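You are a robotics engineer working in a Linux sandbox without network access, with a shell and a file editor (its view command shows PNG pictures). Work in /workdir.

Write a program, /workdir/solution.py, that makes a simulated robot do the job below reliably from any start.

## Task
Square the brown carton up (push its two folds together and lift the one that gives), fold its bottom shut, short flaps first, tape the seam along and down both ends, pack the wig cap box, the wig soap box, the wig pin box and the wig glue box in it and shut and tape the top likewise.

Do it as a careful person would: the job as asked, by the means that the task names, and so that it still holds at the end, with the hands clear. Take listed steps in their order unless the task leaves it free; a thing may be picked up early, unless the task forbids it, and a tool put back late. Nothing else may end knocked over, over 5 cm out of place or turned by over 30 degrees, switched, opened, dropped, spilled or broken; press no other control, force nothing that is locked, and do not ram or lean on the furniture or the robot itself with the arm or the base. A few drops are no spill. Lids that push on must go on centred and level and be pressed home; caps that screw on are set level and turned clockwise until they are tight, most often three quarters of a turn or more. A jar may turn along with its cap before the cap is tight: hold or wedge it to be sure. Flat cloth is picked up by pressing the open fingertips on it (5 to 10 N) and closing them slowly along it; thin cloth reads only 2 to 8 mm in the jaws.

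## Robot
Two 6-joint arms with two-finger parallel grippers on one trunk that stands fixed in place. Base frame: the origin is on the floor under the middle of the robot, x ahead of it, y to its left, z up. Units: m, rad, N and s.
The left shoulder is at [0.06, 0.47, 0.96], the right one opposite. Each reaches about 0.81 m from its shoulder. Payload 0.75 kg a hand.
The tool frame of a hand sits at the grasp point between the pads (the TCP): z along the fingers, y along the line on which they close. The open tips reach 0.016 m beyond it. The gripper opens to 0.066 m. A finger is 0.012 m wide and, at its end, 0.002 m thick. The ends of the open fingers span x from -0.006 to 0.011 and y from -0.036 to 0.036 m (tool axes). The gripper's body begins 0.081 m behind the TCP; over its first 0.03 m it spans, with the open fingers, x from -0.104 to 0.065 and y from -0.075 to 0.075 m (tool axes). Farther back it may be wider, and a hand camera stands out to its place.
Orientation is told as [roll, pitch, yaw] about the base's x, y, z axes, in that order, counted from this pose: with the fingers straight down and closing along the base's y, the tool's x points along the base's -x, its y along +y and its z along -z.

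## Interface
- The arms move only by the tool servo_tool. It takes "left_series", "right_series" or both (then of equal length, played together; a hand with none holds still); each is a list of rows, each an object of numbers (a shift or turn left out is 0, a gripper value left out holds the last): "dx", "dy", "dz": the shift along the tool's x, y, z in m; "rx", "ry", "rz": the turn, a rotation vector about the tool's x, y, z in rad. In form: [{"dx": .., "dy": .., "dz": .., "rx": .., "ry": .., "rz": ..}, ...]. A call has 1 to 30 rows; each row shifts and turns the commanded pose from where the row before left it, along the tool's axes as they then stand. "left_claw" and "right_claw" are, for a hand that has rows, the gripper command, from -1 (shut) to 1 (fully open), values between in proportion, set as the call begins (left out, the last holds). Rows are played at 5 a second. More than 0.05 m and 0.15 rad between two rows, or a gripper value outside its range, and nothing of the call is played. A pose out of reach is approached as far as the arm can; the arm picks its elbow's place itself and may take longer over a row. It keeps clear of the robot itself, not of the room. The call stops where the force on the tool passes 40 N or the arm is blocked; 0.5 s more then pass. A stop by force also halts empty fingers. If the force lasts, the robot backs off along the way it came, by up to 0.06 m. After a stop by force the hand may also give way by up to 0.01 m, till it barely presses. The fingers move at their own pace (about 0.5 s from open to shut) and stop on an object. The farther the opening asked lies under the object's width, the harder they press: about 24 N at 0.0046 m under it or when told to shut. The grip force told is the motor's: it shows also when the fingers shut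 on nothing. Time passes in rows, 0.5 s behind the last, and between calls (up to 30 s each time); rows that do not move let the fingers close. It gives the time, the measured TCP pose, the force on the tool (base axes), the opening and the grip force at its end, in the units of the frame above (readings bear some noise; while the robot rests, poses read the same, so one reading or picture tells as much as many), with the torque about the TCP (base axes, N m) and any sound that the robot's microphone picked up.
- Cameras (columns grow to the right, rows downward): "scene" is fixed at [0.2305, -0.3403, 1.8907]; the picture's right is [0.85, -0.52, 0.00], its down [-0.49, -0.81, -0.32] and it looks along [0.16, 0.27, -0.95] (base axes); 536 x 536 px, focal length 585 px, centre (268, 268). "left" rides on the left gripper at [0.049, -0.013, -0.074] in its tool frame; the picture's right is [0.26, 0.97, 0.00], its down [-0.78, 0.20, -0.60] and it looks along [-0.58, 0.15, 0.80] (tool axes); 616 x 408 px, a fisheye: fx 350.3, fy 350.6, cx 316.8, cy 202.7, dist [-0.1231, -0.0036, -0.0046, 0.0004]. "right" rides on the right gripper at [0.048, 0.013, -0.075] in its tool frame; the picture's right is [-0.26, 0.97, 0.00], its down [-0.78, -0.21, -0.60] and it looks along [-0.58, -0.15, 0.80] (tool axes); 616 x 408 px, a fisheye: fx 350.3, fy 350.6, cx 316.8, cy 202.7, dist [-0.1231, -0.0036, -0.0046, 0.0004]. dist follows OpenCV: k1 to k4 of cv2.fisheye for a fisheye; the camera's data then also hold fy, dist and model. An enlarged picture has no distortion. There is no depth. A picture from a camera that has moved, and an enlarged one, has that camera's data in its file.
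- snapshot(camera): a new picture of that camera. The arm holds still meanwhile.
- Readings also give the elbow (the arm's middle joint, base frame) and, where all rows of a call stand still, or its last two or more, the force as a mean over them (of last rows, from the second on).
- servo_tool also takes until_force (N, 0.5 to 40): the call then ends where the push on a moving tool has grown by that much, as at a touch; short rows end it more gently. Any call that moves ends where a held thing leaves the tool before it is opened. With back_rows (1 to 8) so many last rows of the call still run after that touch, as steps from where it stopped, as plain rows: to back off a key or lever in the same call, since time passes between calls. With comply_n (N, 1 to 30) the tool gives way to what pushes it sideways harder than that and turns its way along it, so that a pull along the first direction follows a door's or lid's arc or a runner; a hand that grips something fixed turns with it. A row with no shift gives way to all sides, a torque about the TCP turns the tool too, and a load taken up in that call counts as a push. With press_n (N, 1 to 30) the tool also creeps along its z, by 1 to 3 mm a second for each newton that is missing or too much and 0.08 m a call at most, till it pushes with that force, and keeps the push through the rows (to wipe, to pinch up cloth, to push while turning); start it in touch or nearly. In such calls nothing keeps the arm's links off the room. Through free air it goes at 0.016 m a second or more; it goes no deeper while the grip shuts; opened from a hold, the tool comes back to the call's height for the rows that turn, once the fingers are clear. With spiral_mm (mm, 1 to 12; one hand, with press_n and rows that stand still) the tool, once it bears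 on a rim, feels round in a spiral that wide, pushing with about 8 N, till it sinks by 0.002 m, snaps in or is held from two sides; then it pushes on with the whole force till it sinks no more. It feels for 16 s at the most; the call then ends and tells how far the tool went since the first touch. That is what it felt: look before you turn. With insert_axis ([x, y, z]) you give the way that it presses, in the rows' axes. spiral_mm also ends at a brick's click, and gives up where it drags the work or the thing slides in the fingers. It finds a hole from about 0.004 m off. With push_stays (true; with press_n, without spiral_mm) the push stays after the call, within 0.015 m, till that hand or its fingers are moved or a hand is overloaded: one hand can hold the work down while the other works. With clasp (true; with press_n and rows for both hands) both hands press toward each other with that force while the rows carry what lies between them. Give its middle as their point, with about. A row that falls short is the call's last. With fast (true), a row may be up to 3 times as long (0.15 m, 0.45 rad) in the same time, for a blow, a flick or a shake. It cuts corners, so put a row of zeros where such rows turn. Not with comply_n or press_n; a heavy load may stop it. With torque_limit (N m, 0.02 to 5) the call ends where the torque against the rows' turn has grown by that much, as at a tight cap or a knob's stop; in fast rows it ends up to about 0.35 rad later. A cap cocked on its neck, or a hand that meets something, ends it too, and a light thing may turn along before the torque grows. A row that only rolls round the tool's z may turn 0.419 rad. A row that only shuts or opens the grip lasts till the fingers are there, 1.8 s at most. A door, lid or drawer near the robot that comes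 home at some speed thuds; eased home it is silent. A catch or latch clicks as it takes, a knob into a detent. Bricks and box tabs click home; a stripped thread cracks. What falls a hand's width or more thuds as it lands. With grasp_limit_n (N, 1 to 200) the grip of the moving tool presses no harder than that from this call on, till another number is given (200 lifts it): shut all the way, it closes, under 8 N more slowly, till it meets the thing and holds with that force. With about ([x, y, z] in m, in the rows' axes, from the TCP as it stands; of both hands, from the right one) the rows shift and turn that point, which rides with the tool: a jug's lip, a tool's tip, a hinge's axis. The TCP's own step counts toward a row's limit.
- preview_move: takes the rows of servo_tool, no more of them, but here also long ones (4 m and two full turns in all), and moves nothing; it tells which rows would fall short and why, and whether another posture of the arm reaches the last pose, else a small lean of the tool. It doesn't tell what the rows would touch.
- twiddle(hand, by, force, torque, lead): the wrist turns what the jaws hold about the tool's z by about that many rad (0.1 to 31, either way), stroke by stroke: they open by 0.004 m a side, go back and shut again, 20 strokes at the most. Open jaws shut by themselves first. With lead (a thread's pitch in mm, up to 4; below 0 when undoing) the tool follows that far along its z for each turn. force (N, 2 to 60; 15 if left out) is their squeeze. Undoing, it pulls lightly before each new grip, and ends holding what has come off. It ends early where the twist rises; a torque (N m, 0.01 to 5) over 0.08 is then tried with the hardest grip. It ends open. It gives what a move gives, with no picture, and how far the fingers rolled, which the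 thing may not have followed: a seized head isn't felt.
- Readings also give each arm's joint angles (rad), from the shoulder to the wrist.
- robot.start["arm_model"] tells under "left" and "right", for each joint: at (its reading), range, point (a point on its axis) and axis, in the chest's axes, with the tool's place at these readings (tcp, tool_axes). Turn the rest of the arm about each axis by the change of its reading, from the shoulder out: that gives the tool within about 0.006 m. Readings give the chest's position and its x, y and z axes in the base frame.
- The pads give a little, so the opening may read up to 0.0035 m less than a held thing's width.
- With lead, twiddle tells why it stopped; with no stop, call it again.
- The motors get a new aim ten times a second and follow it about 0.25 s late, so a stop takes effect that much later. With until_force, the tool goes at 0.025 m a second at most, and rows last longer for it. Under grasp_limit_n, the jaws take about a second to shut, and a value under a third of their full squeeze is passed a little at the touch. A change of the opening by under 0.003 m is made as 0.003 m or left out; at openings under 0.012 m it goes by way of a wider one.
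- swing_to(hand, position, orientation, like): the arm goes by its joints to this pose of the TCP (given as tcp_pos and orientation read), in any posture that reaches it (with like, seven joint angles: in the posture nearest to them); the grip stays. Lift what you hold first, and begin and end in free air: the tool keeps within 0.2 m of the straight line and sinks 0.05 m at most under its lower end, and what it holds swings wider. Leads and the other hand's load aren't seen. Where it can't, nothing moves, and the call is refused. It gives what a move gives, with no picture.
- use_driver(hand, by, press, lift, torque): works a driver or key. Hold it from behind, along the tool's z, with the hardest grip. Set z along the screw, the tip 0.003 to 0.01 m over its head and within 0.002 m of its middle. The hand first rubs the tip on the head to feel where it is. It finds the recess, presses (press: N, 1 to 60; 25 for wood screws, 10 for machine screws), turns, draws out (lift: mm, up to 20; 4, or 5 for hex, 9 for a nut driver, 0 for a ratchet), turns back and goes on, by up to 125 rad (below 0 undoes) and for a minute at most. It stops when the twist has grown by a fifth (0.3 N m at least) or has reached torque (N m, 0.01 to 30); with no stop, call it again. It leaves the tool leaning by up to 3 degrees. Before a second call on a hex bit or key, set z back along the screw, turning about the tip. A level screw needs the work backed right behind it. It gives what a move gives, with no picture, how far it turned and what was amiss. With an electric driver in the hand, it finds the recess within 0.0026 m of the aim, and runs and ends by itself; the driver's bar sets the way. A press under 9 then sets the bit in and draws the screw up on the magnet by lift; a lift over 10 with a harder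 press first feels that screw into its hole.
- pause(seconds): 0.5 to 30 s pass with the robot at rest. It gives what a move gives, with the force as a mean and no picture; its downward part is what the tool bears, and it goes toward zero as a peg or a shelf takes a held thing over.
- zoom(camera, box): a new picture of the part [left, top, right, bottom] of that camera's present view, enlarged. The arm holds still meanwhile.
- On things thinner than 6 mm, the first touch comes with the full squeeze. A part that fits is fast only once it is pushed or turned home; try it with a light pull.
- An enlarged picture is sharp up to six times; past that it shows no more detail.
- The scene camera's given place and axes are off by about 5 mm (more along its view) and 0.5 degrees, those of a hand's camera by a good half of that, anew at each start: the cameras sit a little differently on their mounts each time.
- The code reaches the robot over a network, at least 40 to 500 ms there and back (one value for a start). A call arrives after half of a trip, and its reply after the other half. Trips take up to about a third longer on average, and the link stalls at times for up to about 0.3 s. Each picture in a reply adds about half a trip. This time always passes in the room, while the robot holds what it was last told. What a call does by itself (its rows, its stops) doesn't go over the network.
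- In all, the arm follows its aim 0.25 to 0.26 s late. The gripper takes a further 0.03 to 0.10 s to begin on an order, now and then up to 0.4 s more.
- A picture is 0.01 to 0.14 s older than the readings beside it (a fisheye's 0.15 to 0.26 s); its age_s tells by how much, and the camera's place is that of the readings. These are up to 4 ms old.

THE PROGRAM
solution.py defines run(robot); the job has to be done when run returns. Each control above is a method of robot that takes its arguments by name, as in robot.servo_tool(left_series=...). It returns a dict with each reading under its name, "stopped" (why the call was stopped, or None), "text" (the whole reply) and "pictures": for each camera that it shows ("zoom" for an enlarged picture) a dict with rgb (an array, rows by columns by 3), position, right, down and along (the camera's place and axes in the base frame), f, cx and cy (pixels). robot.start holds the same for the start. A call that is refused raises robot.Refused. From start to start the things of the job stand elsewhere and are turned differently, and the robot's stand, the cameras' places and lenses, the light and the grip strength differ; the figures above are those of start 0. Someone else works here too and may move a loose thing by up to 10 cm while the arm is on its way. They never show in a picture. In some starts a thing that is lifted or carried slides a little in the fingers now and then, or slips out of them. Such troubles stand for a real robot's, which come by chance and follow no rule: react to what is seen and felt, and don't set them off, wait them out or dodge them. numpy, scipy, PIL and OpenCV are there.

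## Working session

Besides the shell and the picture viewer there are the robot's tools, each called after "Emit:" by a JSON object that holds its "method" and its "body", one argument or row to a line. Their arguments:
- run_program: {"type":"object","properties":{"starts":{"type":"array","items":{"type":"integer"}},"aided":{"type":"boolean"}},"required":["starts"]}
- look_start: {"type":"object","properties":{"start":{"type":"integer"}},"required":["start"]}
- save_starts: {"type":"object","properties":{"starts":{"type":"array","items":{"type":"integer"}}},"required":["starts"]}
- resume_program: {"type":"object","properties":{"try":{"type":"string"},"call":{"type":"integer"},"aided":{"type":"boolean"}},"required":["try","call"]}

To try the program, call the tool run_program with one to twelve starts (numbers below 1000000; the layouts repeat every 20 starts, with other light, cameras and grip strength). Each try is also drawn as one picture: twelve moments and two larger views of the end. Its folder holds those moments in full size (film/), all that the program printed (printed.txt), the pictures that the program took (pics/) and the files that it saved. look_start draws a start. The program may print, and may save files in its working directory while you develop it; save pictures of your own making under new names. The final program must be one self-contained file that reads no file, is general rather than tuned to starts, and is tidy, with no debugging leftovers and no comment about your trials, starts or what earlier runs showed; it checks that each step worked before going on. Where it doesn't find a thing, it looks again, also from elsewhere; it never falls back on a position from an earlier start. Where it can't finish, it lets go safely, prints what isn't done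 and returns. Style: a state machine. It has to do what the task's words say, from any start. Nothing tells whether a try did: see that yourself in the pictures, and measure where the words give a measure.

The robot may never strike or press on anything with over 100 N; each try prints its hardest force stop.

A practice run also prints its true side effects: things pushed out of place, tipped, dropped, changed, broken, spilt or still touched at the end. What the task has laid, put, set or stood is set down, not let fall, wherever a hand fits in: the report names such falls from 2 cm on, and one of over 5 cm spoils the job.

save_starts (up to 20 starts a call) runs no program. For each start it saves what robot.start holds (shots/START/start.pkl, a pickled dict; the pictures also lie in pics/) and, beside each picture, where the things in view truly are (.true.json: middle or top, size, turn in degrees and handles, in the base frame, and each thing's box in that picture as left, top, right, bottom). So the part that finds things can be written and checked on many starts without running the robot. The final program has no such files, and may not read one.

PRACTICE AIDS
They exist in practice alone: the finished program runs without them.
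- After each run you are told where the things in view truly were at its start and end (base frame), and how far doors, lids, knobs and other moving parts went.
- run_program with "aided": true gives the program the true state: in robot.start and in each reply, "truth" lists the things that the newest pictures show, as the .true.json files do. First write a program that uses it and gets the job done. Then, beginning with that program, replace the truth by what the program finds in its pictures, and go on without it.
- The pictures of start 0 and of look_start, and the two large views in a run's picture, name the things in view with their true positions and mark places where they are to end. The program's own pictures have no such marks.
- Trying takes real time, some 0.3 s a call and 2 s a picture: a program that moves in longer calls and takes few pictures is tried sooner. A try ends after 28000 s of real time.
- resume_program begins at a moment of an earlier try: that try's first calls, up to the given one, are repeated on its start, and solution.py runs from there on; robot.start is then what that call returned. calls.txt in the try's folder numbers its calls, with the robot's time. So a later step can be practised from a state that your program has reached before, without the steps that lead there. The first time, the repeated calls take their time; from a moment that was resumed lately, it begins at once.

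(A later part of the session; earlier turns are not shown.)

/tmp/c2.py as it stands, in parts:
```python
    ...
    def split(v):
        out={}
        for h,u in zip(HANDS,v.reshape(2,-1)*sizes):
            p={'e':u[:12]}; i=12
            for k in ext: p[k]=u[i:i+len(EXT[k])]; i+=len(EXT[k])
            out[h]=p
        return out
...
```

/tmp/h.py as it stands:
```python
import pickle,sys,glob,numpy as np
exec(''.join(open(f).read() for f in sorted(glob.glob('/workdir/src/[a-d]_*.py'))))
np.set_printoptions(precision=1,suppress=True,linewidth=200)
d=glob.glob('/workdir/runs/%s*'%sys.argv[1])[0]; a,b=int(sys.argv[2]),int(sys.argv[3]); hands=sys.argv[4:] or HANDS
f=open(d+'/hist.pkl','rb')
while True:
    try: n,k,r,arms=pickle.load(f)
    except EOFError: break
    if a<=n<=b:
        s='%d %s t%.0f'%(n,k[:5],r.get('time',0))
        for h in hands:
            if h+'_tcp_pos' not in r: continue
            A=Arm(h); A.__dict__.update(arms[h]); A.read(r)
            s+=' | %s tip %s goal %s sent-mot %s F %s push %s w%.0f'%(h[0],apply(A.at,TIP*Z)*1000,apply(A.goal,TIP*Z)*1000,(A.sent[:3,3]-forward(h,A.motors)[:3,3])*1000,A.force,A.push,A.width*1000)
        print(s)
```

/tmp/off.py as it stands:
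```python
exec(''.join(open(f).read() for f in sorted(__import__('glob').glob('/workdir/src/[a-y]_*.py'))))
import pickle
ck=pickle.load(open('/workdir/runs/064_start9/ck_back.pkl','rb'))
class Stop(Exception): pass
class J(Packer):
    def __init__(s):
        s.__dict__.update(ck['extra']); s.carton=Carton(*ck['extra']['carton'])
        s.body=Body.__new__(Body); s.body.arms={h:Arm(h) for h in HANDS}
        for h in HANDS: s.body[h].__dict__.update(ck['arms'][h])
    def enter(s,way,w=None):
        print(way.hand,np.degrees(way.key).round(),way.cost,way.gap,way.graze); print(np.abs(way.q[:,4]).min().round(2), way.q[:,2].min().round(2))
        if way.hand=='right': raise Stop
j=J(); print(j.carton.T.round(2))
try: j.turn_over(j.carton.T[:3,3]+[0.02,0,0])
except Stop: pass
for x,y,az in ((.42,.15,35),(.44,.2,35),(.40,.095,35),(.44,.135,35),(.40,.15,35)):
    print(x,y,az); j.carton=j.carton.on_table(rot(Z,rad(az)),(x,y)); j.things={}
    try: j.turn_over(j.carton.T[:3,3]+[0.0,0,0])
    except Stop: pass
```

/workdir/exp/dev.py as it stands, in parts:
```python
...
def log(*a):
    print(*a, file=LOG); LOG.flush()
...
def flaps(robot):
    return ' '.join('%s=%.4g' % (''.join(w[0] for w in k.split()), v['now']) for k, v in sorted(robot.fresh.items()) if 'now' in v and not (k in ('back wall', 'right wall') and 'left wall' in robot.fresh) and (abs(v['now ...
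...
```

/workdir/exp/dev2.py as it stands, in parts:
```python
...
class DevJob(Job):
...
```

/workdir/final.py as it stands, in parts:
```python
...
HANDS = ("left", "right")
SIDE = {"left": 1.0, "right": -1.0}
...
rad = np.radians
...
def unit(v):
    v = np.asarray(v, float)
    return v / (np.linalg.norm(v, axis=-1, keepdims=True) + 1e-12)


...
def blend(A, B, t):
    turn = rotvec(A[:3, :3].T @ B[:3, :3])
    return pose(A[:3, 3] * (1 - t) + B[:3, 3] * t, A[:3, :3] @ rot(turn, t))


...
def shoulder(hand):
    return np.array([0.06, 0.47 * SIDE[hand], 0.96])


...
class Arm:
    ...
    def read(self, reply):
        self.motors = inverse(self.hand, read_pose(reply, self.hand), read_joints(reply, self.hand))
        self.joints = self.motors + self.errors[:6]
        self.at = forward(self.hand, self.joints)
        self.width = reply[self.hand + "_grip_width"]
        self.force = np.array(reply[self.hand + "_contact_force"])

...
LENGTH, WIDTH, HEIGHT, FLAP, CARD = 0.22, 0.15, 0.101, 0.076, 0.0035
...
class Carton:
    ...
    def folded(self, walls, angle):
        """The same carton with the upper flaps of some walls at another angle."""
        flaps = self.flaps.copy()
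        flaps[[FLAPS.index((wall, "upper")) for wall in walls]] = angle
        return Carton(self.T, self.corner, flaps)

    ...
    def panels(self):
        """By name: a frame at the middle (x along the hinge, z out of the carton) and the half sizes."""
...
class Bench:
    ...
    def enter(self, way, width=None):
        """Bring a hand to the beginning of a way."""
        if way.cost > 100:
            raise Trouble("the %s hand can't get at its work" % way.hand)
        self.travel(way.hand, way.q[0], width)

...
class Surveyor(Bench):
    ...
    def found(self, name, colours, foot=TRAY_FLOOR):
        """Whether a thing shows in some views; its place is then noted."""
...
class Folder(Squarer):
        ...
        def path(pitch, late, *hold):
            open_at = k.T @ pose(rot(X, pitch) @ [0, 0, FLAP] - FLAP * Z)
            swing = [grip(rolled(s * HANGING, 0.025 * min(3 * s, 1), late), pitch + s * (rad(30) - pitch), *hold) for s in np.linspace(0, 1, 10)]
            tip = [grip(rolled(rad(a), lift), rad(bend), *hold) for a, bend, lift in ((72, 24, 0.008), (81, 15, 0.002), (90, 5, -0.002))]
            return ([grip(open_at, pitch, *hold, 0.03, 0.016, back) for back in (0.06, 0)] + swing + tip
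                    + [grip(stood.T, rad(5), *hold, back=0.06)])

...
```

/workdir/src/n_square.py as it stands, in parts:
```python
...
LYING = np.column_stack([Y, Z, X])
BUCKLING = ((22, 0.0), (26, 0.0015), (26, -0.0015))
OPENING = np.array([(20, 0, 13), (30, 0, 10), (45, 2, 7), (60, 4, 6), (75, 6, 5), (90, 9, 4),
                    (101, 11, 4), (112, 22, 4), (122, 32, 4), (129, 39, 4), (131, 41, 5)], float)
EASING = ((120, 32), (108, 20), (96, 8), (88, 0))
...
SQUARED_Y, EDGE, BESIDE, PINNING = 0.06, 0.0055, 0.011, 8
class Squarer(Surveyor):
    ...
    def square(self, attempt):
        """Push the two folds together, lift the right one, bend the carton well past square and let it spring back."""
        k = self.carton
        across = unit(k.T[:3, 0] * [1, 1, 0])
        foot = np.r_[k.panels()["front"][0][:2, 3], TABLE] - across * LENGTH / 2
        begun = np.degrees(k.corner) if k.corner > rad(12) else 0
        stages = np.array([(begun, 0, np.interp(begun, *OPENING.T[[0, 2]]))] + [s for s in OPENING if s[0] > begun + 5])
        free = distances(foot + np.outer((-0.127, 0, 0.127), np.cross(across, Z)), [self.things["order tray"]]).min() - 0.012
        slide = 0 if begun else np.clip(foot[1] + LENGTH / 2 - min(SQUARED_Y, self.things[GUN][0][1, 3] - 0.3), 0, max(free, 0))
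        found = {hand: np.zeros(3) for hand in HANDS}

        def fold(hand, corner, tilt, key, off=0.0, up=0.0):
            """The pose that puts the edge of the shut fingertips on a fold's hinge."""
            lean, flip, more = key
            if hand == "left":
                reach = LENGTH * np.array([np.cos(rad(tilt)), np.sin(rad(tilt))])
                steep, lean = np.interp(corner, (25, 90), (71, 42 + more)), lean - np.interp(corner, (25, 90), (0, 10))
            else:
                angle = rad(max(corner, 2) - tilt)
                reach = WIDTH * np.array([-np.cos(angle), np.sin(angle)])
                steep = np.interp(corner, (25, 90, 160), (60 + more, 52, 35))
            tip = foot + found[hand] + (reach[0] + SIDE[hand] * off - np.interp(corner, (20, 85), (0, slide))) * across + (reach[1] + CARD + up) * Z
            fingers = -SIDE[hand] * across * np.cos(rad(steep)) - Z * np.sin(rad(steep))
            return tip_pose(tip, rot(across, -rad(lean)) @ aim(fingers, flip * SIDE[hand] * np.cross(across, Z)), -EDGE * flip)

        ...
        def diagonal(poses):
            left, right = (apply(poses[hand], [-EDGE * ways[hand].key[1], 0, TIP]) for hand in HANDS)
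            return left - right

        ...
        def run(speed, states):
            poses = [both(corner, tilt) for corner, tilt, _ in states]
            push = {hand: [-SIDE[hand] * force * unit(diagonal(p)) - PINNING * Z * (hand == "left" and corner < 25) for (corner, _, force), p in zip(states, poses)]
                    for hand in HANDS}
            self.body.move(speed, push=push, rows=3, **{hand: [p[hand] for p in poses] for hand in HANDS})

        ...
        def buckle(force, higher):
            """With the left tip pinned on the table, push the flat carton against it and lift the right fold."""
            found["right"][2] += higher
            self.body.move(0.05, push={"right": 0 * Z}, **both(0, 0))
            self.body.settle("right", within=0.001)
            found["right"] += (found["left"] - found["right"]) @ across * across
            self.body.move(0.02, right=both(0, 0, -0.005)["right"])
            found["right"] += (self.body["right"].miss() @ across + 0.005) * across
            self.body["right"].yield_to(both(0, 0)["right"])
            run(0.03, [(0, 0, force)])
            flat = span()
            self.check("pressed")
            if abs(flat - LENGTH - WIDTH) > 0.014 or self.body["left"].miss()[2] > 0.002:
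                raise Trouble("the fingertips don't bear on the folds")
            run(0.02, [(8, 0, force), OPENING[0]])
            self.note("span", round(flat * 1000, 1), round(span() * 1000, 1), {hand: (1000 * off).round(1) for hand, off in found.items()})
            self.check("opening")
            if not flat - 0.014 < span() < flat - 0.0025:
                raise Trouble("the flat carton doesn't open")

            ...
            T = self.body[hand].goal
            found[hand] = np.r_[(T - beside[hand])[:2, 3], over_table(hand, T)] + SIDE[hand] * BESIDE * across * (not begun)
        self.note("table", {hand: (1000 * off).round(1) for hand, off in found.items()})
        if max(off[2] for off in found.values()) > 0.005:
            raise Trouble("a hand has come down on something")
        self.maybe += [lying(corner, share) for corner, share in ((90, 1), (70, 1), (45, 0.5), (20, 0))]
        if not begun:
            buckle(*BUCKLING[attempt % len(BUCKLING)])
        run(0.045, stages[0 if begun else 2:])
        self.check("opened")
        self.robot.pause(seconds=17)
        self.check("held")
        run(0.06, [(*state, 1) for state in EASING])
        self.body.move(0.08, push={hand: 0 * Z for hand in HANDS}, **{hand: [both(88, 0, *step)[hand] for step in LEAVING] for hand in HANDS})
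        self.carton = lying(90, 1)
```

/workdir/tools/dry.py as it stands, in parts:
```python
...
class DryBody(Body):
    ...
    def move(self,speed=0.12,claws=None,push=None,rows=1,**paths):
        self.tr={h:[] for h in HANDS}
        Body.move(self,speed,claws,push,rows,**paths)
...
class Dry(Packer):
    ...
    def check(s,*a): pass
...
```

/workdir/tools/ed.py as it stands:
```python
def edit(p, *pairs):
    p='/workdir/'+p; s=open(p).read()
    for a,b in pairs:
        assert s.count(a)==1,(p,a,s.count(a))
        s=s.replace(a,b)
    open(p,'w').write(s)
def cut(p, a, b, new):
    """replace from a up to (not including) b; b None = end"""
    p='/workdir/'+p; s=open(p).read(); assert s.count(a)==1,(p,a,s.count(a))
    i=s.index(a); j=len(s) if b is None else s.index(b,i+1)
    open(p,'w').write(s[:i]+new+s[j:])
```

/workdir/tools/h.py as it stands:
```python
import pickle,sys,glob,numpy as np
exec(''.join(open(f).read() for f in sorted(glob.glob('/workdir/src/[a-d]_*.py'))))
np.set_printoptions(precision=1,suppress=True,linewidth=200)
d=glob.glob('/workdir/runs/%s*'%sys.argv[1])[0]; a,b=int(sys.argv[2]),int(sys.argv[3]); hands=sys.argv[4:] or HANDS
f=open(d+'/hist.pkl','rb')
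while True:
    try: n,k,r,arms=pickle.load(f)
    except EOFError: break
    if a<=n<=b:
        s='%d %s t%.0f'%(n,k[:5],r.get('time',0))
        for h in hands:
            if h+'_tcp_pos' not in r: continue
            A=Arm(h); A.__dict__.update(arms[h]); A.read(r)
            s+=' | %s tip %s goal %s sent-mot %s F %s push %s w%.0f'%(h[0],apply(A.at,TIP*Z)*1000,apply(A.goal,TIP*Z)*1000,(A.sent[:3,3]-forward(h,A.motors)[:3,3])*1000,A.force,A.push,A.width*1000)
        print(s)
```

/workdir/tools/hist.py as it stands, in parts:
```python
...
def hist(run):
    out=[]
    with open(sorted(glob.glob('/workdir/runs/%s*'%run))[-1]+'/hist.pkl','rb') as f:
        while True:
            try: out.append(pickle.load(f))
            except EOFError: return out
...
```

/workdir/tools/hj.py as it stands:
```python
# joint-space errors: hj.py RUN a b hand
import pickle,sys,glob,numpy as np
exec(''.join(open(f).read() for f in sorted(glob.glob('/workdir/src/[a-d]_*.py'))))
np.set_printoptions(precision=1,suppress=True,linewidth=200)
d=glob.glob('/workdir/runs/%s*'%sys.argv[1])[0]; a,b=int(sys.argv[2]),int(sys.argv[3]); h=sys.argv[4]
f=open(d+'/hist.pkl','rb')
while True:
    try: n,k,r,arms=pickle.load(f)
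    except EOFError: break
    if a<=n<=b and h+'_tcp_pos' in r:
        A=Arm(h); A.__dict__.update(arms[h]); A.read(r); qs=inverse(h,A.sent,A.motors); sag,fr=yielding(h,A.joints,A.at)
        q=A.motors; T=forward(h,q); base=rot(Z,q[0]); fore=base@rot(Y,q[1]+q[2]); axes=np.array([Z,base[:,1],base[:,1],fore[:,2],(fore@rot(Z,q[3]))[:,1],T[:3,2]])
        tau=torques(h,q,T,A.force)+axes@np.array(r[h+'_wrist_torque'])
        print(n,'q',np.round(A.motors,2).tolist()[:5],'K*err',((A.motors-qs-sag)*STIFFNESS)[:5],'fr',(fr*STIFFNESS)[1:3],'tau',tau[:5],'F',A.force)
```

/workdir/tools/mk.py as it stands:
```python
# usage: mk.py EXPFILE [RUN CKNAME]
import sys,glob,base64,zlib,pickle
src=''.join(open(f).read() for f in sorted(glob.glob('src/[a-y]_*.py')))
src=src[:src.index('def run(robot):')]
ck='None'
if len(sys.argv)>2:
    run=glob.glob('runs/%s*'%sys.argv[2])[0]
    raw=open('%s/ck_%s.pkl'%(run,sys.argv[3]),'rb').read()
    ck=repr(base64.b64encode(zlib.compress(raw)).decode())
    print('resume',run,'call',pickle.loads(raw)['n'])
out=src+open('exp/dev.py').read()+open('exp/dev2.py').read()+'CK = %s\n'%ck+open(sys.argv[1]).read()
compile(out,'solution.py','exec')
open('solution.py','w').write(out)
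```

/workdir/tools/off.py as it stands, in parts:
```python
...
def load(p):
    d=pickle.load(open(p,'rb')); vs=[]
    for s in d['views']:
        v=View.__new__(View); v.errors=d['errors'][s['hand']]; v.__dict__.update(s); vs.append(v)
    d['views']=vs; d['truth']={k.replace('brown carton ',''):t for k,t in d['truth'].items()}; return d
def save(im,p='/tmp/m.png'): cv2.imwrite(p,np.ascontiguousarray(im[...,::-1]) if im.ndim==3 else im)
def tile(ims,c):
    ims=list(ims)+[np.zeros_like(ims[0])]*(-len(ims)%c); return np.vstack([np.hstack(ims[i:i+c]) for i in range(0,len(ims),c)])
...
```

```bash
cd /workdir
cat > /tmp/e.py <<'EOF'
exec(open('/workdir/tools/ed.py').read())
edit('src/n_square.py',
('BUCKLING = ((22, 0.0), (26, 0.0015), (26, -0.0015))','BUCKLING = ((24, 0.0015), (26, 0.003), (26, 0.0))'),
('''OPENING = np.array([(20, 0, 13), (30, 0, 10), (45, 2, 7), (60, 4, 6), (75, 6, 5), (90, 9, 4),
                    (101, 11, 4), (112, 22, 4), (122, 32, 4), (129, 39, 4), (131, 41, 5)], float)''',
'''CORNERS = (2, 8, 20, 30, 45, 60, 75, 90, 101, 112, 122, 129, 131)
PUSHES = (24, 24, 13, 10, 7, 6, 5, 4, 4, 4, 4, 4, 5)
TILTS = {"left": (2, 8, 20, 24, 18, 12, 9, 9, 11, 22, 32, 39, 41), "right": (0, 0, 0, 0, 2, 4, 6, 9, 11, 22, 32, 39, 41)}'''),
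('''        """Push the two folds together, lift the right one, bend the carton well past square and let it spring back."""''',
'''        """Push the two folds together, lift one, bend the carton well past square and let it spring back.

        The right arm can't lift while it pushes hard far from its shoulder; there the left fold is lifted first.
        """'''),
('''        stages = np.array([(begun, 0, np.interp(begun, *OPENING.T[[0, 2]]))] + [s for s in OPENING if s[0] > begun + 5])
''','''        far = np.linalg.norm((foot - WIDTH * across - shoulder("right"))[:2]) > 0.53
        stages = [(begun, 0, np.interp(begun, CORNERS, PUSHES))]
        stages += [s for s in zip(CORNERS, TILTS["left" if far else "right"], PUSHES) if s[0] > 1.2 * begun]
'''),
('''            lean, flip, more = key
''','''            (lean, flip, more), rise = key, max(corner, 2) - tilt
'''),
('''                angle = rad(max(corner, 2) - tilt)
                reach = WIDTH * np.array([-np.cos(angle), np.sin(angle)])
                steep = np.interp(corner, (25, 90, 160), (60 + more, 52, 35))
            tip = foot + found[hand] + (reach[0] + SIDE[hand] * off - np.interp(corner, (20, 85), (0, slide))) * across''',
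'''                steep = np.interp(corner, (15, 35, 90, 160), (60 + more, 54, 52, 35))
                reach = -WIDTH * np.cos(rad(rise)), max(WIDTH * np.sin(rad(rise)), 2 * EDGE * np.cos(rad(steep)) - CARD)
            tip = foot + found[hand] + (reach[0] + SIDE[hand] * off - np.interp(rise, (20, 80), (0, slide))) * across'''),
('''            push = {hand: [-SIDE[hand] * force * unit(diagonal(p)) - PINNING * Z * (hand == "left" and corner < 25) for (corner, _, force), p in zip(states, poses)]
                    for hand in HANDS}''',
'''            pinned = [None if corner > 25 else "right" if tilt else "left" for corner, tilt, _ in states]
            push = {hand: [-SIDE[hand] * state[2] * unit(diagonal(p)) - PINNING * Z * (hand == low) for state, p, low in zip(states, poses, pinned)]
                    for hand in HANDS}'''),
('''push the flat carton against it and lift the right fold."""''','''push the flat carton against it and lift a fold."""'''),
('''            run(0.02, [(8, 0, force), OPENING[0]])''','''            run(0.02, [(corner, tilt, force) for corner, tilt, _ in stages[1:3]] + stages[3:4])'''),
('''        run(0.045, stages[0 if begun else 2:])''','''        run(0.045, stages[0 if begun else 4:])'''),
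)
EOF
python3 /tmp/e.py; cat tools/t_square.py; python3 tools/t_square.py 2>&1 | tail -30 | cut -c1-200
```

```text
import sys; ns=list(map(int,sys.argv[1:])) or range(20); sys.argv=['x']; __name__='m'
exec(open('/workdir/tools/dry.py').read())
for n in ns:
    j=Dry(n); s='layout %d drag %s '%(n,j.flat_shift()[:2])
    try:
        if j.flat_shift().any(): j.step('drag_flat')
        j.step('square',0); s+='%s %s'%(j.carton.T[:2,3],[x for x in j.lines if x[0][0]!='t'])+str(j.keys[-2:])
        j.step('park','left');j.step('park','right')
        j.between={h:0.003 for h in HANDS}; j.step('turn_up',j.free_place([0.39,0.105],SEAM)); s+=str(j.lines[:1])+str(np.round(j.keys[-1][0],2))+j.keys[-1][1]
    except Trouble: pass
    print(s)
layout 0 drag [-0.08  -0.033] [0.42 0.06] [('L', 4.3), ('R', 1.2)][((15, 1, 8), '23'), ((0, 1, 8), '21')][('R', 5.3)][ 0.35  1.   -0.79 -1.   -0.04]14
layout 1 drag [ 0.055 -0.051] [0.405 0.06 ] [('L', 5.0), ('R', 1.2)][((15, 1, 8), '18'), ((0, -1, 0), '18')][('R', 7.3)][ 0.17  1.   -0.79  1.   -0.04]8
  turn_up        19s cpu 0.7 r:trunk 4 
layout 2 drag [-0.095 -0.03 ] [0.405 0.008] [('L', 4.6), ('R', 0.9)][((15, 1, 8), '23'), ((0, -1, 0), '22')][('R', 5.4)][ 0.17  1.   -0.79  1.   -0.04]8
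layout 3 drag [-0.095  0.015] [0.405 0.11 ] [('L', 2.6), ('R', 3.9)][((15, -1, 8), '26'), ((0, 1, 8), '10')][('R', 10.1)][ 0.17  4.   -0.79 -1.   -0.04]8
layout 4 drag [-0.045 -0.006] [0.405 0.06 ] [('L', 3.3), ('R', 1.2)][((15, -1, 8), '26'), ((0, -1, 0), '17')][('R', 7.3)][ 0.17  1.   -0.79  1.   -0.04]8
layout 5 drag [-0.045 -0.033] [0.405 0.06 ] [('L', 4.6), ('R', 1.2)][((15, 1, 8), '23'), ((0, -1, 0), '17')][('R', 7.3)][ 0.17  1.   -0.79  1.   -0.04]8
layout 6 drag [ 0.04  -0.006] [0.39 0.09] [('L', 3.6), ('R', 1.8)][((15, -1, 8), '14'), ((0, 1, 8), '18')][('R', 11.5)][ 0.66  1.   -0.79 -1.   -0.04]8
layout 7 drag [-0.035 -0.033] [0.415 0.06 ] [('L', 4.4), ('R', 1.5)][((15, 1, 8), '23'), ((0, 1, 8), '19')][('R', 5.3)][ 0.35  1.   -0.79 -1.   -0.04]14
layout 8 drag [-0.045 -0.003] [0.405 0.06 ] [('L', 3.3), ('R', 1.2)][((15, -1, 8), '26'), ((0, -1, 0), '17')][('R', 7.3)][ 0.17  1.   -0.79  1.   -0.04]8
layout 9 drag [ 0. -0.] [0.4  0.06] [('L', 5.4), ('R', 1.5)][((15, 1, 0), '9'), ((0, 1, 8), '22')][('R', 8.9)][ 0.66  1.   -0.79 -1.   -0.04]14
  square         50s cpu 0.5 l:red tape gun 2 
layout 10 drag [0.055 0.012] [0.405 0.06 ] [('L', 8.4), ('R', 1.5)][((15, -1, 8), '5'), ((0, -1, 0), '15')][('R', 7.3)][ 0.17  1.   -0.79  1.   -0.04]8
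layout 11 drag [-0.08  -0.027] [0.42 0.06] [('L', 3.4), ('R', 2.7)][((15, -1, 8), '26'), ((0, 1, 8), '11')][('R', 5.3)][ 0.35  1.   -0.79 -1.   -0.04]14
layout 12 drag [ 0. -0.] [0.4  0.06] [('L', 8.7), ('R', 1.7)][((15, 1, 0), '3'), ((0, 1, 8), '18')][('R', 8.9)][ 0.66  1.   -0.79 -1.   -0.04]14
  square         50s cpu 0.5 l:red tape gun 2 
layout 13 drag [ 0.075 -0.033] [0.425 0.06 ] [('L', 10.8), ('R', 1.0)][((15, 1, 0), '-0'), ((0, -1, 0), '22')][('R', 5.4)][ 0.35  1.   -0.79  1.   -0.04]14
layout 14 drag [-0.095  0.009] [0.405 0.06 ] [('L', 4.6), ('R', 2.5)][((15, 1, 8), '23'), ((0, 1, 8), '13')][('R', 7.3)][ 0.17  1.   -0.79 -1.   -0.04]8
layout 15 drag [-0.095 -0.033] [0.405 0.05 ] [('L', 4.6), ('R', 1.1)][((15, 1, 8), '23'), ((0, -1, 0), '17')][('R', 7.1)][ 0.17  1.   -0.79  1.   -0.04]8
layout 16 drag [ 0. -0.] [0.4  0.06] [('L', 3.3), ('R', 1.2)][((15, -1, 8), '20'), ((0, -1, 0), '17')][('R', 8.7)][ 0.66  1.   -0.79  1.   -0.04]14
layout 17 drag [ 0.065 -0.054] [0.415 0.06 ] [('L', 4.8), ('R', 1.1)][((15, 1, 8), '21'), ((0, -1, 0), '18')][('R', 5.3)][ 0.35  1.   -0.79  1.   -0.04]14
layout 18 drag [-0.095  0.015] [0.405 0.06 ] [('L', 5.5), ('R', 3.1)][((15, 1, 0), '9'), ((0, 1, 8), '11')][('R', 7.3)][ 0.17  1.   -0.79 -1.   -0.04]8
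layout 19 drag [ 0.055 -0.021] [0.405 0.06 ] [('L', 4.5), ('R', 1.0)][((15, 1, 8), '23'), ((0, -1, 0), '28')][('R', 7.3)][ 0.17  1.   -0.79  1.   -0.04]8
```

```bash
cd /workdir; for s in 9 0; do S=1 python3 tools/sl.py 093_start$s 86 | cut -c1-260; done
```

```text
===== 093_start9 
look@86 {407,82,746 az90 co2 0,0,0,0 q0.07} 
square_up@93 
look@110 {411,68,818 az90 co90 0,0,0,0 q0.08} 
stand_up@118 
look@126 {389,108,866 az35 co92 -2,-3,1,3 q0.11} 
short_flaps@134 
look@142 {392,108,866 az35 co93 -2,98,0,96 q0.11} 
long_flaps@150 
look@158 {362,156,866 az23 co93 3,97,34,100 q0.12} 
shift@165 
look@173 {384,111,866 az35 co88 1,96,33,93 q0.11} 
spread@182 
look@189 {376,126,866 az35 co90 0,95,35,93 q0.11} 
shift@197 
look@204 {386,106,866 az34 co89 0,95,35,93 q0.11} 
spread@213 
look@220 {378,121,866 az34 co89 -2,95,34,93 q0.11} 
shift@228 
look@235 {388,106,866 az35 co88 0,95,31,93 q0.11} 
spread@244 
look@251 {376,121,866 az35 co90 -2,95,32,91 q0.10} 
shift@259 
look@266 {387,106,866 az35 co90 0,93,32,93 q0.11} 
spread@275 
look@282 {377,121,866 az35 co90 0,94,35,93 q0.11} 
shift@290 
look@297 {389,105,866 az34 co90 0,93,32,93 q0.11} **GIVE UP spread the flat carton doesn't open** **END spread taped 0 ['wig cap box', 'wig soap box', 'wig pin box', 'wig glue box'] t692**
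===== 093_start0 
look@86 {421,73,818 az86 co88 0,0,0,0 q0.09} 
stand_up@93 
look@101 {387,108,866 az35 co96 -3,-1,-1,2 q0.12} 
short_flaps@109 
look@117 {390,107,866 az36 co93 -2,96,-2,94 q0.12} 
long_flaps@125 
look@133 {388,109,866 az34 co91 50,96,53,94 q0.09} 
fetch@140 **TROUBLE the tape gun has been moved** 
retreat@149 
look@152 {386,109,866 az35 co93 50,96,53,94 q0.10} 
fetch@159 **TROUBLE the tape gun has been moved** 
retreat@168 
look@171 {386,109,866 az35 co94 49,96,54,94 q0.11} 
fetch@178 **TROUBLE the tape gun has been moved** 
retreat@187 
look@190 {386,109,866 az35 co92 49,96,54,94 q0.11} 
fetch@197 **TROUBLE the tape gun has been moved** 
retreat@206 
look@209 {386,109,866 az35 co92 49,96,58,94 q0.10 !TRUE 384,107,866 az34 co93 51,94,51,94} 
fetch@216 **TROUBLE the tape gun has been moved** 
retreat@225 
look@228 {386,110,866 az35 co92 49,96,54,94 q0.10} **GIVE UP fetch the tape gun has been moved** **END fetch taped 0 ['wig cap box', 'wig soap box', 'wig pin box', 'wig glue box'] t406**
```

```bash
cd /workdir; C=1 P=1 python3 tools/sl.py 093_start9 150 158 | cut -c1-260; python3 tools/h.py 093_start9 151 158 | cut -c1-330;  C=1 P=1 python3 tools/sl.py 093_start0 125 133 | cut -c1-260; F=1 python3 tools/sl.py 093_start0 140 170 | cut -c1-260;
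```

```text
===== 093_start9 
long_flaps@150 
  right (36, -20, 0) cost 0.6 gap 59 graze 14 travel right 0.5 2 
  left (12, 20, 90) cost 0.3 gap 28 graze 12 travel left 0.5 2 
  [156] pushed L m 0,2,-9 w0 R m -2,-2,-19 w0 | true 362,158,866 az23 co93 fl 2,95,34,95 
  [157] held L m 0,2,-9 w0 R m -2,-2,-19 w0 | true 361,159,866 az23 co93 fl 2,95,34,95 look@158 
  left (0, 40) cost 0.2 gap 228 graze inf travel left 0.5 2 
  right (0, 0) cost 0.1 gap 201 graze inf travel right 0.5 2
151 swing t338 | l tip [ 311.6  336.4 1105.2] goal [ 312.9  334.4 1105.5] sent-mot [-2.9  0.3  6.2] F [ 5.2 -0.7  1.8] push [0. 0. 0.] w66 | r tip [ 461.9   -2.4 1030. ] goal [ 314.6 -123.3 1101.8] sent-mot [-151.3 -125.2   78.4] F [-22.1 -15.   -6.4] push [0. 0. 0.] w66
152 servo t340 | l tip [ 311.5  336.4 1105.2] goal [ 312.9  334.4 1105.5] sent-mot [-2.8  0.3  6.2] F [ 4.4 -1.5  1. ] push [0. 0. 0.] w66 | r tip [ 462.4   -0.2 1018. ] goal [ 462.6   -0.2 1019.5] sent-mot [-0.5  1.9  9.4] F [-18.1 -11.4  -3.9] push [0. 0. 0.] w0
153 swing t341 | l tip [ 322.8  217.1 1026.6] goal [ 312.9  334.4 1105.5] sent-mot [-12.5 117.7  88. ] F [2.6 0.8 6.5] push [0. 0. 0.] w66 | r tip [ 462.4   -0.1 1018.2] goal [ 462.6   -0.2 1019.5] sent-mot [-0.5  1.8  9.3] F [-16.  -10.2  -3.6] push [0. 0. 0.] w0
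154 servo t343 | l tip [ 321.7  215.6 1019.1] goal [ 321.4  216.  1019.5] sent-mot [-0.7 -1.6  0.5] F [1.2 1.2 6.1] push [0. 0. 0.] w0 | r tip [ 462.4    0.3 1018.1] goal [ 462.6   -0.2 1019.5] sent-mot [-0.5  1.4  9.4] F [5.1 1.7 4.6] push [0. 0. 0.] w0
155 servo t344 | l tip [348.1 175.8 972.7] goal [349.3 176.1 973. ] sent-mot [ 3.1 -2.3  4.9] F [-12.2   7.8  -3.7] push [0. 0. 0.] w0 | r tip [435.4  39.1 971.7] goal [434.7  39.7 973. ] sent-mot [0.5 3.4 9.7] F [-18.3 -17.5  -2.5] push [0. 0. 0.] w0
156 servo t347 | l tip [383.1 129.2 908.9] goal [383.6 127.2 917.7] sent-mot [ 1.6 -3.2  6. ] F [-12.2   9.9  -1.7] push [ 0.  -0.  -3.5] w0 | r tip [398.4  86.  898.4] goal [400.4  88.6 917.7] sent-mot [ 1.5  3.1 10.3] F [-10.8 -14.    0.7] push [-0.  -0.  -3.5] w0
157 pause t351 | l tip [383.5 128.5 909.3] goal [383.6 127.2 917.7] sent-mot [ 1.2 -2.5  5.6] F [-10.4   9.1  -0.8] push [ 0.  -0.  -3.5] w0 | r tip [398.5  86.3 898.2] goal [400.4  88.6 917.7] sent-mot [ 1.4  2.8 10.5] F [-7.1 -9.5  1.2] push [-0.  -0.  -3.5] w0
158 servo t353 | l tip [ 349.1  177.1 1010.7] goal [ 348.5  177.4 1012.4] sent-mot [-1.1  2.2 17. ] F [ 5.1 -4.1 -2.8] push [0. 0. 0.] w0 | r tip [ 434.4   38.5 1011.8] goal [ 435.5   38.4 1012.4] sent-mot [ 0.1 -3.2 37.7] F [-1.4 -1.4 -9.5] push [0. 0. 0.] w0
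===== 093_start0 
long_flaps@125 
  right (36, -20, 0) cost 0.6 gap 59 graze 14 travel right 0.5 2 
  left (12, 20, 90) cost 0.3 gap 28 graze 12 travel left 0.5 2 
  [131] pushed L m 0,1,2 w0 R m 10,-6,3 w0 | true 388,107,866 az35 co92 fl 90,94,90,94 
  [132] held L m 0,1,2 w0 R m 10,-6,3 w0 | true 388,107,866 az35 co92 fl 90,94,90,94 look@133 
  left (0, 40) cost 0.2 gap 228 graze inf travel left 0.5 2 
  right (0, 0) cost 0.1 gap 200 graze inf travel right 0.5 2
===== 093_start0 
fetch@140 
  FOUND red tape gun 500,413,773 y4 q0.94 | true 501,411,773 y3.0 t0 
  FOUND red tape gun 514,416,773 y4 q0.62 | true 501,411,773 y3.0 t0 **TROUBLE the tape gun has been moved** retreat@149 look@152 
fetch@159 
  FOUND red tape gun 500,413,773 y4 q0.93 | true 501,411,773 y3.0 t0 
  FOUND red tape gun 515,415,773 y4 q0.62 | true 501,411,773 y3.0 t0 **TROUBLE the tape gun has been moved** retreat@168
```

```bash
cd /workdir; cat tools/off.py; ls runs/093_start9 | tr '\n' ' ' | cut -c1-900; grep -E "SEEN" runs/093_start9/log.txt | sed -n 5,8p | cut -c1-200; cat tools/p.py
```

```text
# offline access to the sources and to dumped views
import sys,glob,pickle,time
exec(''.join(open(f).read() for f in sorted(glob.glob('/workdir/src/[a-y]_*.py'))))
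np.set_printoptions(precision=3,suppress=True,linewidth=200)
def load(p):
    d=pickle.load(open(p,'rb')); vs=[]
    for s in d['views']:
        v=View.__new__(View); v.errors=d['errors'][s['hand']]; v.__dict__.update(s); vs.append(v)
    d['views']=vs; d['truth']={k.replace('brown carton ',''):t for k,t in d['truth'].items()}; return d
def save(im,p='/tmp/m.png'): cv2.imwrite(p,np.ascontiguousarray(im[...,::-1]) if im.ndim==3 else im)
def tile(ims,c):
    ims=list(ims)+[np.zeros_like(ims[0])]*(-len(ims)%c); return np.vstack([np.hstack(ims[i:i+c]) for i in range(0,len(ims),c)])
def draw(v,blocks,col=(0,255,0),im=None):
    im=v.rgb.copy() if im is None else im; p,s=rims(blocks,v.T[:3,3]); ok=in_sight(p,v.T[:3,3],blocks)
    for a in v.pixels(p[ok]): cv2.circle(im,tuple(int(x*8) for x in a),6,col,-1,cv2.LINE_AA,3)
    return im
def kdiff(a,b):
    return '%s az %.1f co %.1f fl %s'%(((a.T[:3,3]-b.T[:3,3])*1000).round(1),np.degrees(wrap(np.arctan2(a.T[1,0],a.T[0,0])-np.arctan2(b.T[1,0],b.T[0,0]))),np.degrees(a.corner-b.corner),np.degrees(a.flaps-b.flaps)[4:].round())
def cal(s):
    f=(glob.glob('/workdir/keep/d*/%d_v_cal.pkl'%s)+glob.glob('/workdir/keep/cal_%d.pkl'%s))[0]; d=load(f)
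    G={h:white_balance([v for v in d['views'] if v.hand==h]) for h in HANDS}
    for v in d['views']: v.gains=G[v.hand]
    return d
def tpose(t): return pose(t['centre'],rot(Z,rad(t['yaw'])))
def tdiff(a,b,period=360): return '%s %.1f'%(((a[:3,3]-b[:3,3])*1000).round(1),np.degrees(wrap(np.arctan2(a[1,0],a[0,0])-np.arctan2(b[1,0],b[0,0]),rad(period))))
calls.txt ck_0.pkl ck_110.pkl ck_118.pkl ck_126.pkl ck_134.pkl ck_142.pkl ck_150.pkl ck_158.pkl ck_165.pkl ck_173.pkl ck_182.pkl ck_189.pkl ck_197.pkl ck_204.pkl ck_213.pkl ck_220.pkl ck_228.pkl ck_235.pkl ck_244.pkl ck_251.pkl ck_259.pkl ck_266.pkl ck_275.pkl ck_282.pkl ck_290.pkl ck_297.pkl ck_51.pkl ck_58.pkl ck_70.pkl ck_73.pkl ck_80.pkl ck_86.pkl ck_93.pkl film film.png hist.pkl log.txt pics printed.txt solution.py v_058_look.pkl v_080_look.pkl v_093_look.pkl v_118_look.pkl v_134_look.pkl v_150_look.pkl v_165_look.pkl v_182_look.pkl v_197_look.pkl v_213_look.pkl v_228_look.pkl v_244_look.pkl v_259_look.pkl v_275_look.pkl v_290_look.pkl v_306_look.pkl v_cal.pkl 
  SEEN 389,108,866 az35 ez 0,0,10 co92 fl -2,-3,1,3 q0.11 384,384,-35,-45 | true 389,109,866 az35 ez 0,0,10 co92 fl -1,0,0,0
  SEEN 392,108,866 az35 ez 0,0,10 co93 fl -2,98,0,96 q0.11 350,263 | true 391,109,866 az35 ez 0,0,10 co93 fl -1,97,0,97
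  SEEN 362,156,866 az23 ez 0,0,10 co93 fl 3,97,34,100 q0.12 342,333,32,-2 | true 361,159,866 az23 ez 0,0,10 co93 fl 2,95,34,95
  SEEN 384,111,866 az35 ez 0,0,10 co88 fl 1,96,33,93 q0.11 346,342,339,195 | true 384,112,866 az36 ez 0,0,10 co88 fl 2,94,34,95
import pickle,sys,glob,numpy as np
np.set_printoptions(precision=1,suppress=True,linewidth=200)
d=glob.glob('/workdir/runs/%s*'%sys.argv[1])[0]; a,b=int(sys.argv[2]),int(sys.argv[3]); name=sys.argv[4]; h=sys.argv[5]
f=open(d+'/hist.pkl','rb')
while True:
    try: n,k,r,arms=pickle.load(f)
    except EOFError: break
    if a<=n<=b:
        t=[t for t in r.get('truth',[]) if name in t['name']]
        print(n,k[:6],r.get('time'),np.array(r.get(h+'_tcp_pos',[]))*1000,r.get(h+'_contact_force'),r.get(h+'_grip_width'),[(x['centre'],x['yaw'],x.get('tilt')) for x in t])
```

```bash
cd /workdir; cat > tools/vw.py <<'EOF'
# vw.py RUN_startN dumpglob... [env C cols, S scale] -> /tmp/m.png
import os; exec(open('/workdir/tools/off.py').read())
ims=[]
for g in sys.argv[2:]:
    r,g=(g.split(':') if ':' in g else (sys.argv[1],g))
    for f in sorted(glob.glob('/workdir/runs/%s/v_%s*.pkl'%(r,g))):
        for v in load(f)['views']: ims.append(v.rgb)
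m=tile(ims,int(os.environ.get('C',2))); s=float(os.environ.get('S',1)); save(cv2.resize(m,None,fx=s,fy=s,interpolation=cv2.INTER_AREA))
EOF
python3 tools/vw.py 093_start9 150 165; python3 - <<'EOF'
import pickle
f=open('/workdir/runs/093_start9/hist.pkl','rb')
while True:
    try: n,k,r,arms=pickle.load(f)
    except EOFError: break
    if 150<=n<=159: print(n,k,[(t['name'][13:],t.get('now'),t['centre']) for t in r.get('truth',[]) if 'bottom' in t['name'] or 'left wall' in t['name']])
EOF
```

```text
150 snapshot [('front bottom flap', 0.5, [0.35, 0.173, 0.955]), ('back bottom flap', -1.4, [0.433, 0.043, 0.955]), ('right bottom flap', 97.1, [0.331, 0.065, 0.909]), ('left bottom flap', 96.8, [0.451, 0.153, 0.909]), ('left wall', 87.4, [0.483, 0.173, 0.866])]
151 swing_to [('back bottom flap', -1.4, [0.433, 0.043, 0.955]), ('right bottom flap', 97.1, [0.331, 0.065, 0.909]), ('left bottom flap', 96.8, [0.451, 0.153, 0.909]), ('front bottom flap', 0.5, [0.35, 0.173, 0.955]), ('left wall', 87.4, [0.483, 0.173, 0.866])]
152 servo_tool [('back bottom flap', -1.4, [0.433, 0.043, 0.955]), ('right bottom flap', 97.1, [0.331, 0.065, 0.909]), ('left bottom flap', 96.8, [0.451, 0.153, 0.909]), ('front bottom flap', 0.5, [0.35, 0.173, 0.955]), ('left wall', 87.4, [0.483, 0.173, 0.866])]
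153 swing_to [('back bottom flap', -1.4, [0.433, 0.043, 0.955]), ('front bottom flap', 0.5, [0.35, 0.173, 0.955]), ('right bottom flap', 97.1, [0.331, 0.065, 0.909]), ('left bottom flap', 96.8, [0.451, 0.153, 0.909]), ('left wall', 87.4, [0.483, 0.173, 0.866])]
154 servo_tool [('back bottom flap', -1.4, [0.433, 0.043, 0.955]), ('front bottom flap', 0.5, [0.35, 0.173, 0.955]), ('right bottom flap', 97.1, [0.331, 0.065, 0.909]), ('left bottom flap', 96.8, [0.451, 0.153, 0.909]), ('left wall', 87.4, [0.483, 0.173, 0.866])]
155 servo_tool [('back bottom flap', -0.1, [0.432, 0.045, 0.956]), ('front bottom flap', 0.5, [0.349, 0.174, 0.955]), ('right bottom flap', 97.1, [0.331, 0.066, 0.909]), ('left bottom flap', 96.8, [0.45, 0.153, 0.909]), ('left wall', 87.4, [0.482, 0.174, 0.867])]
156 servo_tool [('back bottom flap', 2.0, [0.388, 0.088, 0.955]), ('left bottom flap', 95.0, [0.429, 0.189, 0.91]), ('front bottom flap', 33.8, [0.343, 0.211, 0.949]), ('right bottom flap', 95.2, [0.294, 0.128, 0.91]), ('left wall', 87.4, [0.465, 0.202, 0.866])]
157 pause [('back bottom flap', 2.0, [0.388, 0.088, 0.955]), ('left bottom flap', 95.0, [0.429, 0.189, 0.91]), ('front bottom flap', 33.8, [0.343, 0.211, 0.949]), ('right bottom flap', 95.2, [0.294, 0.128, 0.91]), ('left wall', 87.4, [0.464, 0.202, 0.866])]
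158 servo_tool [('front bottom flap', 33.8, [0.342, 0.212, 0.949]), ('back bottom flap', 2.0, [0.388, 0.088, 0.955]), ('left bottom flap', 95.0, [0.428, 0.189, 0.91]), ('right bottom flap', 95.2, [0.294, 0.129, 0.91]), ('left wall', 87.4, [0.464, 0.203, 0.866])]
159 swing_to [('back bottom flap', 2.0, [0.388, 0.088, 0.955]), ('left bottom flap', 95.0, [0.428, 0.189, 0.91]), ('right bottom flap', 95.2, [0.294, 0.129, 0.91]), ('front bottom flap', 33.8, [0.342, 0.212, 0.949]), ('left wall', 87.4, [0.464, 0.203, 0.866])]
```

View /tmp/m.png

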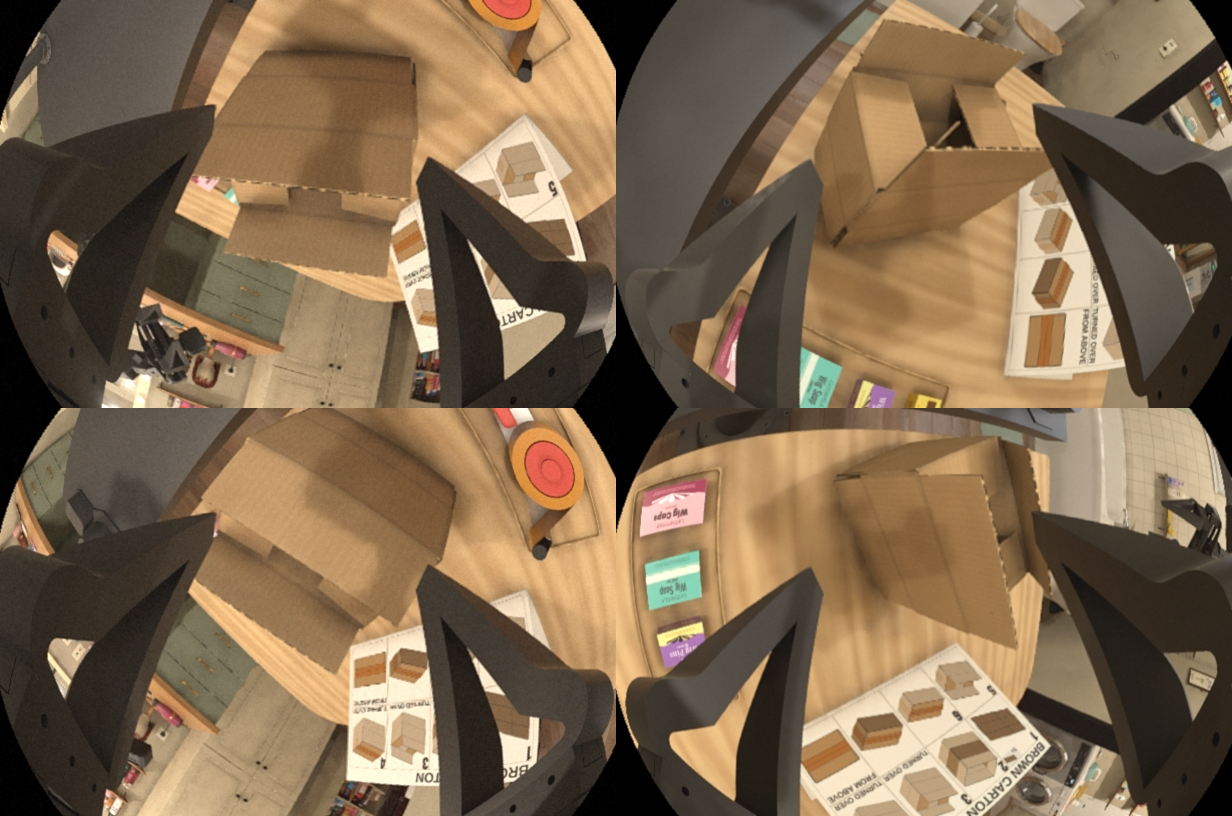

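```bash
cd /workdir; cat > exp/x2.py <<'EOF'
def press(self, ways, walls, angles, force, seconds):
    for way in ways.values():
        self.enter(way, 0.0)
    self.body.move(0.1, **{hand: way.path[1:3] for hand, way in ways.items()})
    for i in range(3, len(angles)):
        for s in (1 / 3, 2 / 3, 1):
            a = angles[i - 1] * (1 - s) + angles[i] * s
            self.body.move(0.07, push={hand: -force * self.carton.folded([wall], a).panels()[wall, "upper"][0][:3, 2] for hand, wall in walls.items()}, **{hand: blend(way.path[i - 1], way.path[i], s) for hand, way in ways.items()})
            self.check('a%.0f' % np.degrees(a)); log('      ', flaps(self.robot), [self.body[h].force for h in HANDS])
    raise SystemError
DevJob.press = press
EOF
python3 tools/mk.py exp/x2.py 093_start9 150
```

```text
resume runs/093_start9 call 150
```

Emit:
{"method": "resume_program", "body": {
  "try": "093_start9",
  "call": 150,
  "aided": true
}}

```text
start 9: the program ran to its end; ended at 357 s after 23 calls; force stops 0; side effects: none; picture: runs/094_start9/film.png
truly, at the start (base frame, m): brown carton middle [0.4, 0.165, 0.742], turned -90.0 degrees; wig cap box middle [0.278, -0.202, 0.761], turned -97.0 degrees; brown carton inside top [0.355, 0.165, 0.818], turned -90.0 degrees; wig soap box middle [0.364, -0.209, 0.76], turned -95.0 degrees; wig pin box middle [0.446, -0.216, 0.758], turned -94.0 degrees; wig glue box middle [0.517, -0.222, 0.759], turned -92.0 degrees; brown carton left bottom flap middle [0.315, 0.2, 0.748], turned to 0.0 degrees (shut 90.0, open 0.0); brown carton front bottom flap middle [0.311, 0.165, 0.742], turned to 0.0 degrees (shut 90.0, open 0.0); brown carton left wall middle [0.4, 0.2, 0.748], turned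 to 2.0 degrees (shut 90.0, open 0.0); brown carton back bottom flap middle [0.311, 0.015, 0.751], turned to 0.0 degrees (shut 90.0, open 0.0); order tray middle [0.398, -0.212, 0.745], turned -95.0 degrees; brown carton back wall middle [0.4, 0.015, 0.751], turned to 178.0 degrees (shut 90.0, open 0.0); brown carton left top flap middle [0.485, 0.2, 0.748], turned to 0.0 degrees (shut 90.0, open 0.0); brown carton front top flap middle [0.489, 0.165, 0.742], turned to 0.0 degrees (shut 90.0, open 0.0); brown carton back top flap middle [0.489, 0.015, 0.751], turned to 0.0 degrees (shut 90.0, open 0.0); red tape gun middle [0.401, 0.418, 0.773], turned -4.0 degrees
truly, at the end (base frame, m): brown carton middle [0.331, 0.23, 0.866], turned -156.0 degrees; wig cap box middle [0.278, -0.202, 0.761], turned -97.0 degrees; brown carton inside top [0.363, 0.161, 0.911], turned -156.0 degrees; wig soap box middle [0.364, -0.209, 0.76], turned -95.0 degrees; wig pin box middle [0.446, -0.216, 0.758], turned -94.0 degrees; wig glue box middle [0.517, -0.222, 0.759], turned -92.0 degrees; brown carton back bottom flap middle [0.388, 0.088, 0.955], turned to 0.9 degrees (shut 90.0, open 0.0); brown carton back wall middle [0.388, 0.088, 0.866], turned to 92.6 degrees (shut 90.0, open 0.0); brown carton left bottom flap middle [0.426, 0.191, 0.91], turned to 94.4 degrees (shut 90.0, open 0.0); brown carton front bottom flap middle [0.34, 0.211, 0.949], turned to 34.4 degrees (shut 90.0, open 0.0); brown carton right bottom flap middle [0.293, 0.127, 0.91], turned to 95.0 degrees (shut 90.0, open 0.0); brown carton left wall middle [0.462, 0.205, 0.866], turned to 87.4 degrees (shut 90.0, open 0.0); brown carton back top flap middle [0.389, 0.087, 0.778], turned to -1.0 degrees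 (shut 90.0, open 0.0); brown carton left top flap middle [0.462, 0.205, 0.782], turned to 0.1 degrees (shut 90.0, open 0.0); brown carton front top flap middle [0.332, 0.23, 0.778], turned to 1.5 degrees (shut 90.0, open 0.0); red tape gun middle [0.401, 0.418, 0.773], turned -4.0 degrees
truly, parts that move: brown carton left bottom flap turns from 90 (shut) to 0 (open) degrees: 0 at the start, 0 to 156.3 on the way, 94.4 at the end; brown carton front bottom flap turns from 90 (shut) to 0 (open) degrees: 0 at the start, 0 to 70 on the way, 34.4 at the end; brown carton left wall turns from 90 (shut) to 0 (open) degrees: 2 at the start, 2 to 134.4 on the way, 87.4 at the end; brown carton back bottom flap turns from 90 (shut) to 0 (open) degrees: 0 at the start, -12.8 to 14.7 on the way, 0.9 at the end; brown carton back wall turns from 90 (shut) to 0 (open) degrees: 178 at the start, 45.6 to 178 on the way, 92.6 at the end; brown carton left top flap turns from 90 (shut) to 0 (open) degrees: 0 at the start, 0 to 0.1 on the way, 0.1 at the end; brown carton front top flap turns from 90 (shut) to 0 (open) degrees: 0 at the start, 0 to 3.7 on the way, 1.5 at the end; brown carton back top flap turns from 90 (shut) to 0 (open) degrees: 0 at the start, -1.1 to 1.4 on the way, -1 at the end
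FAILED SystemError()
END long_flaps 0 4
```

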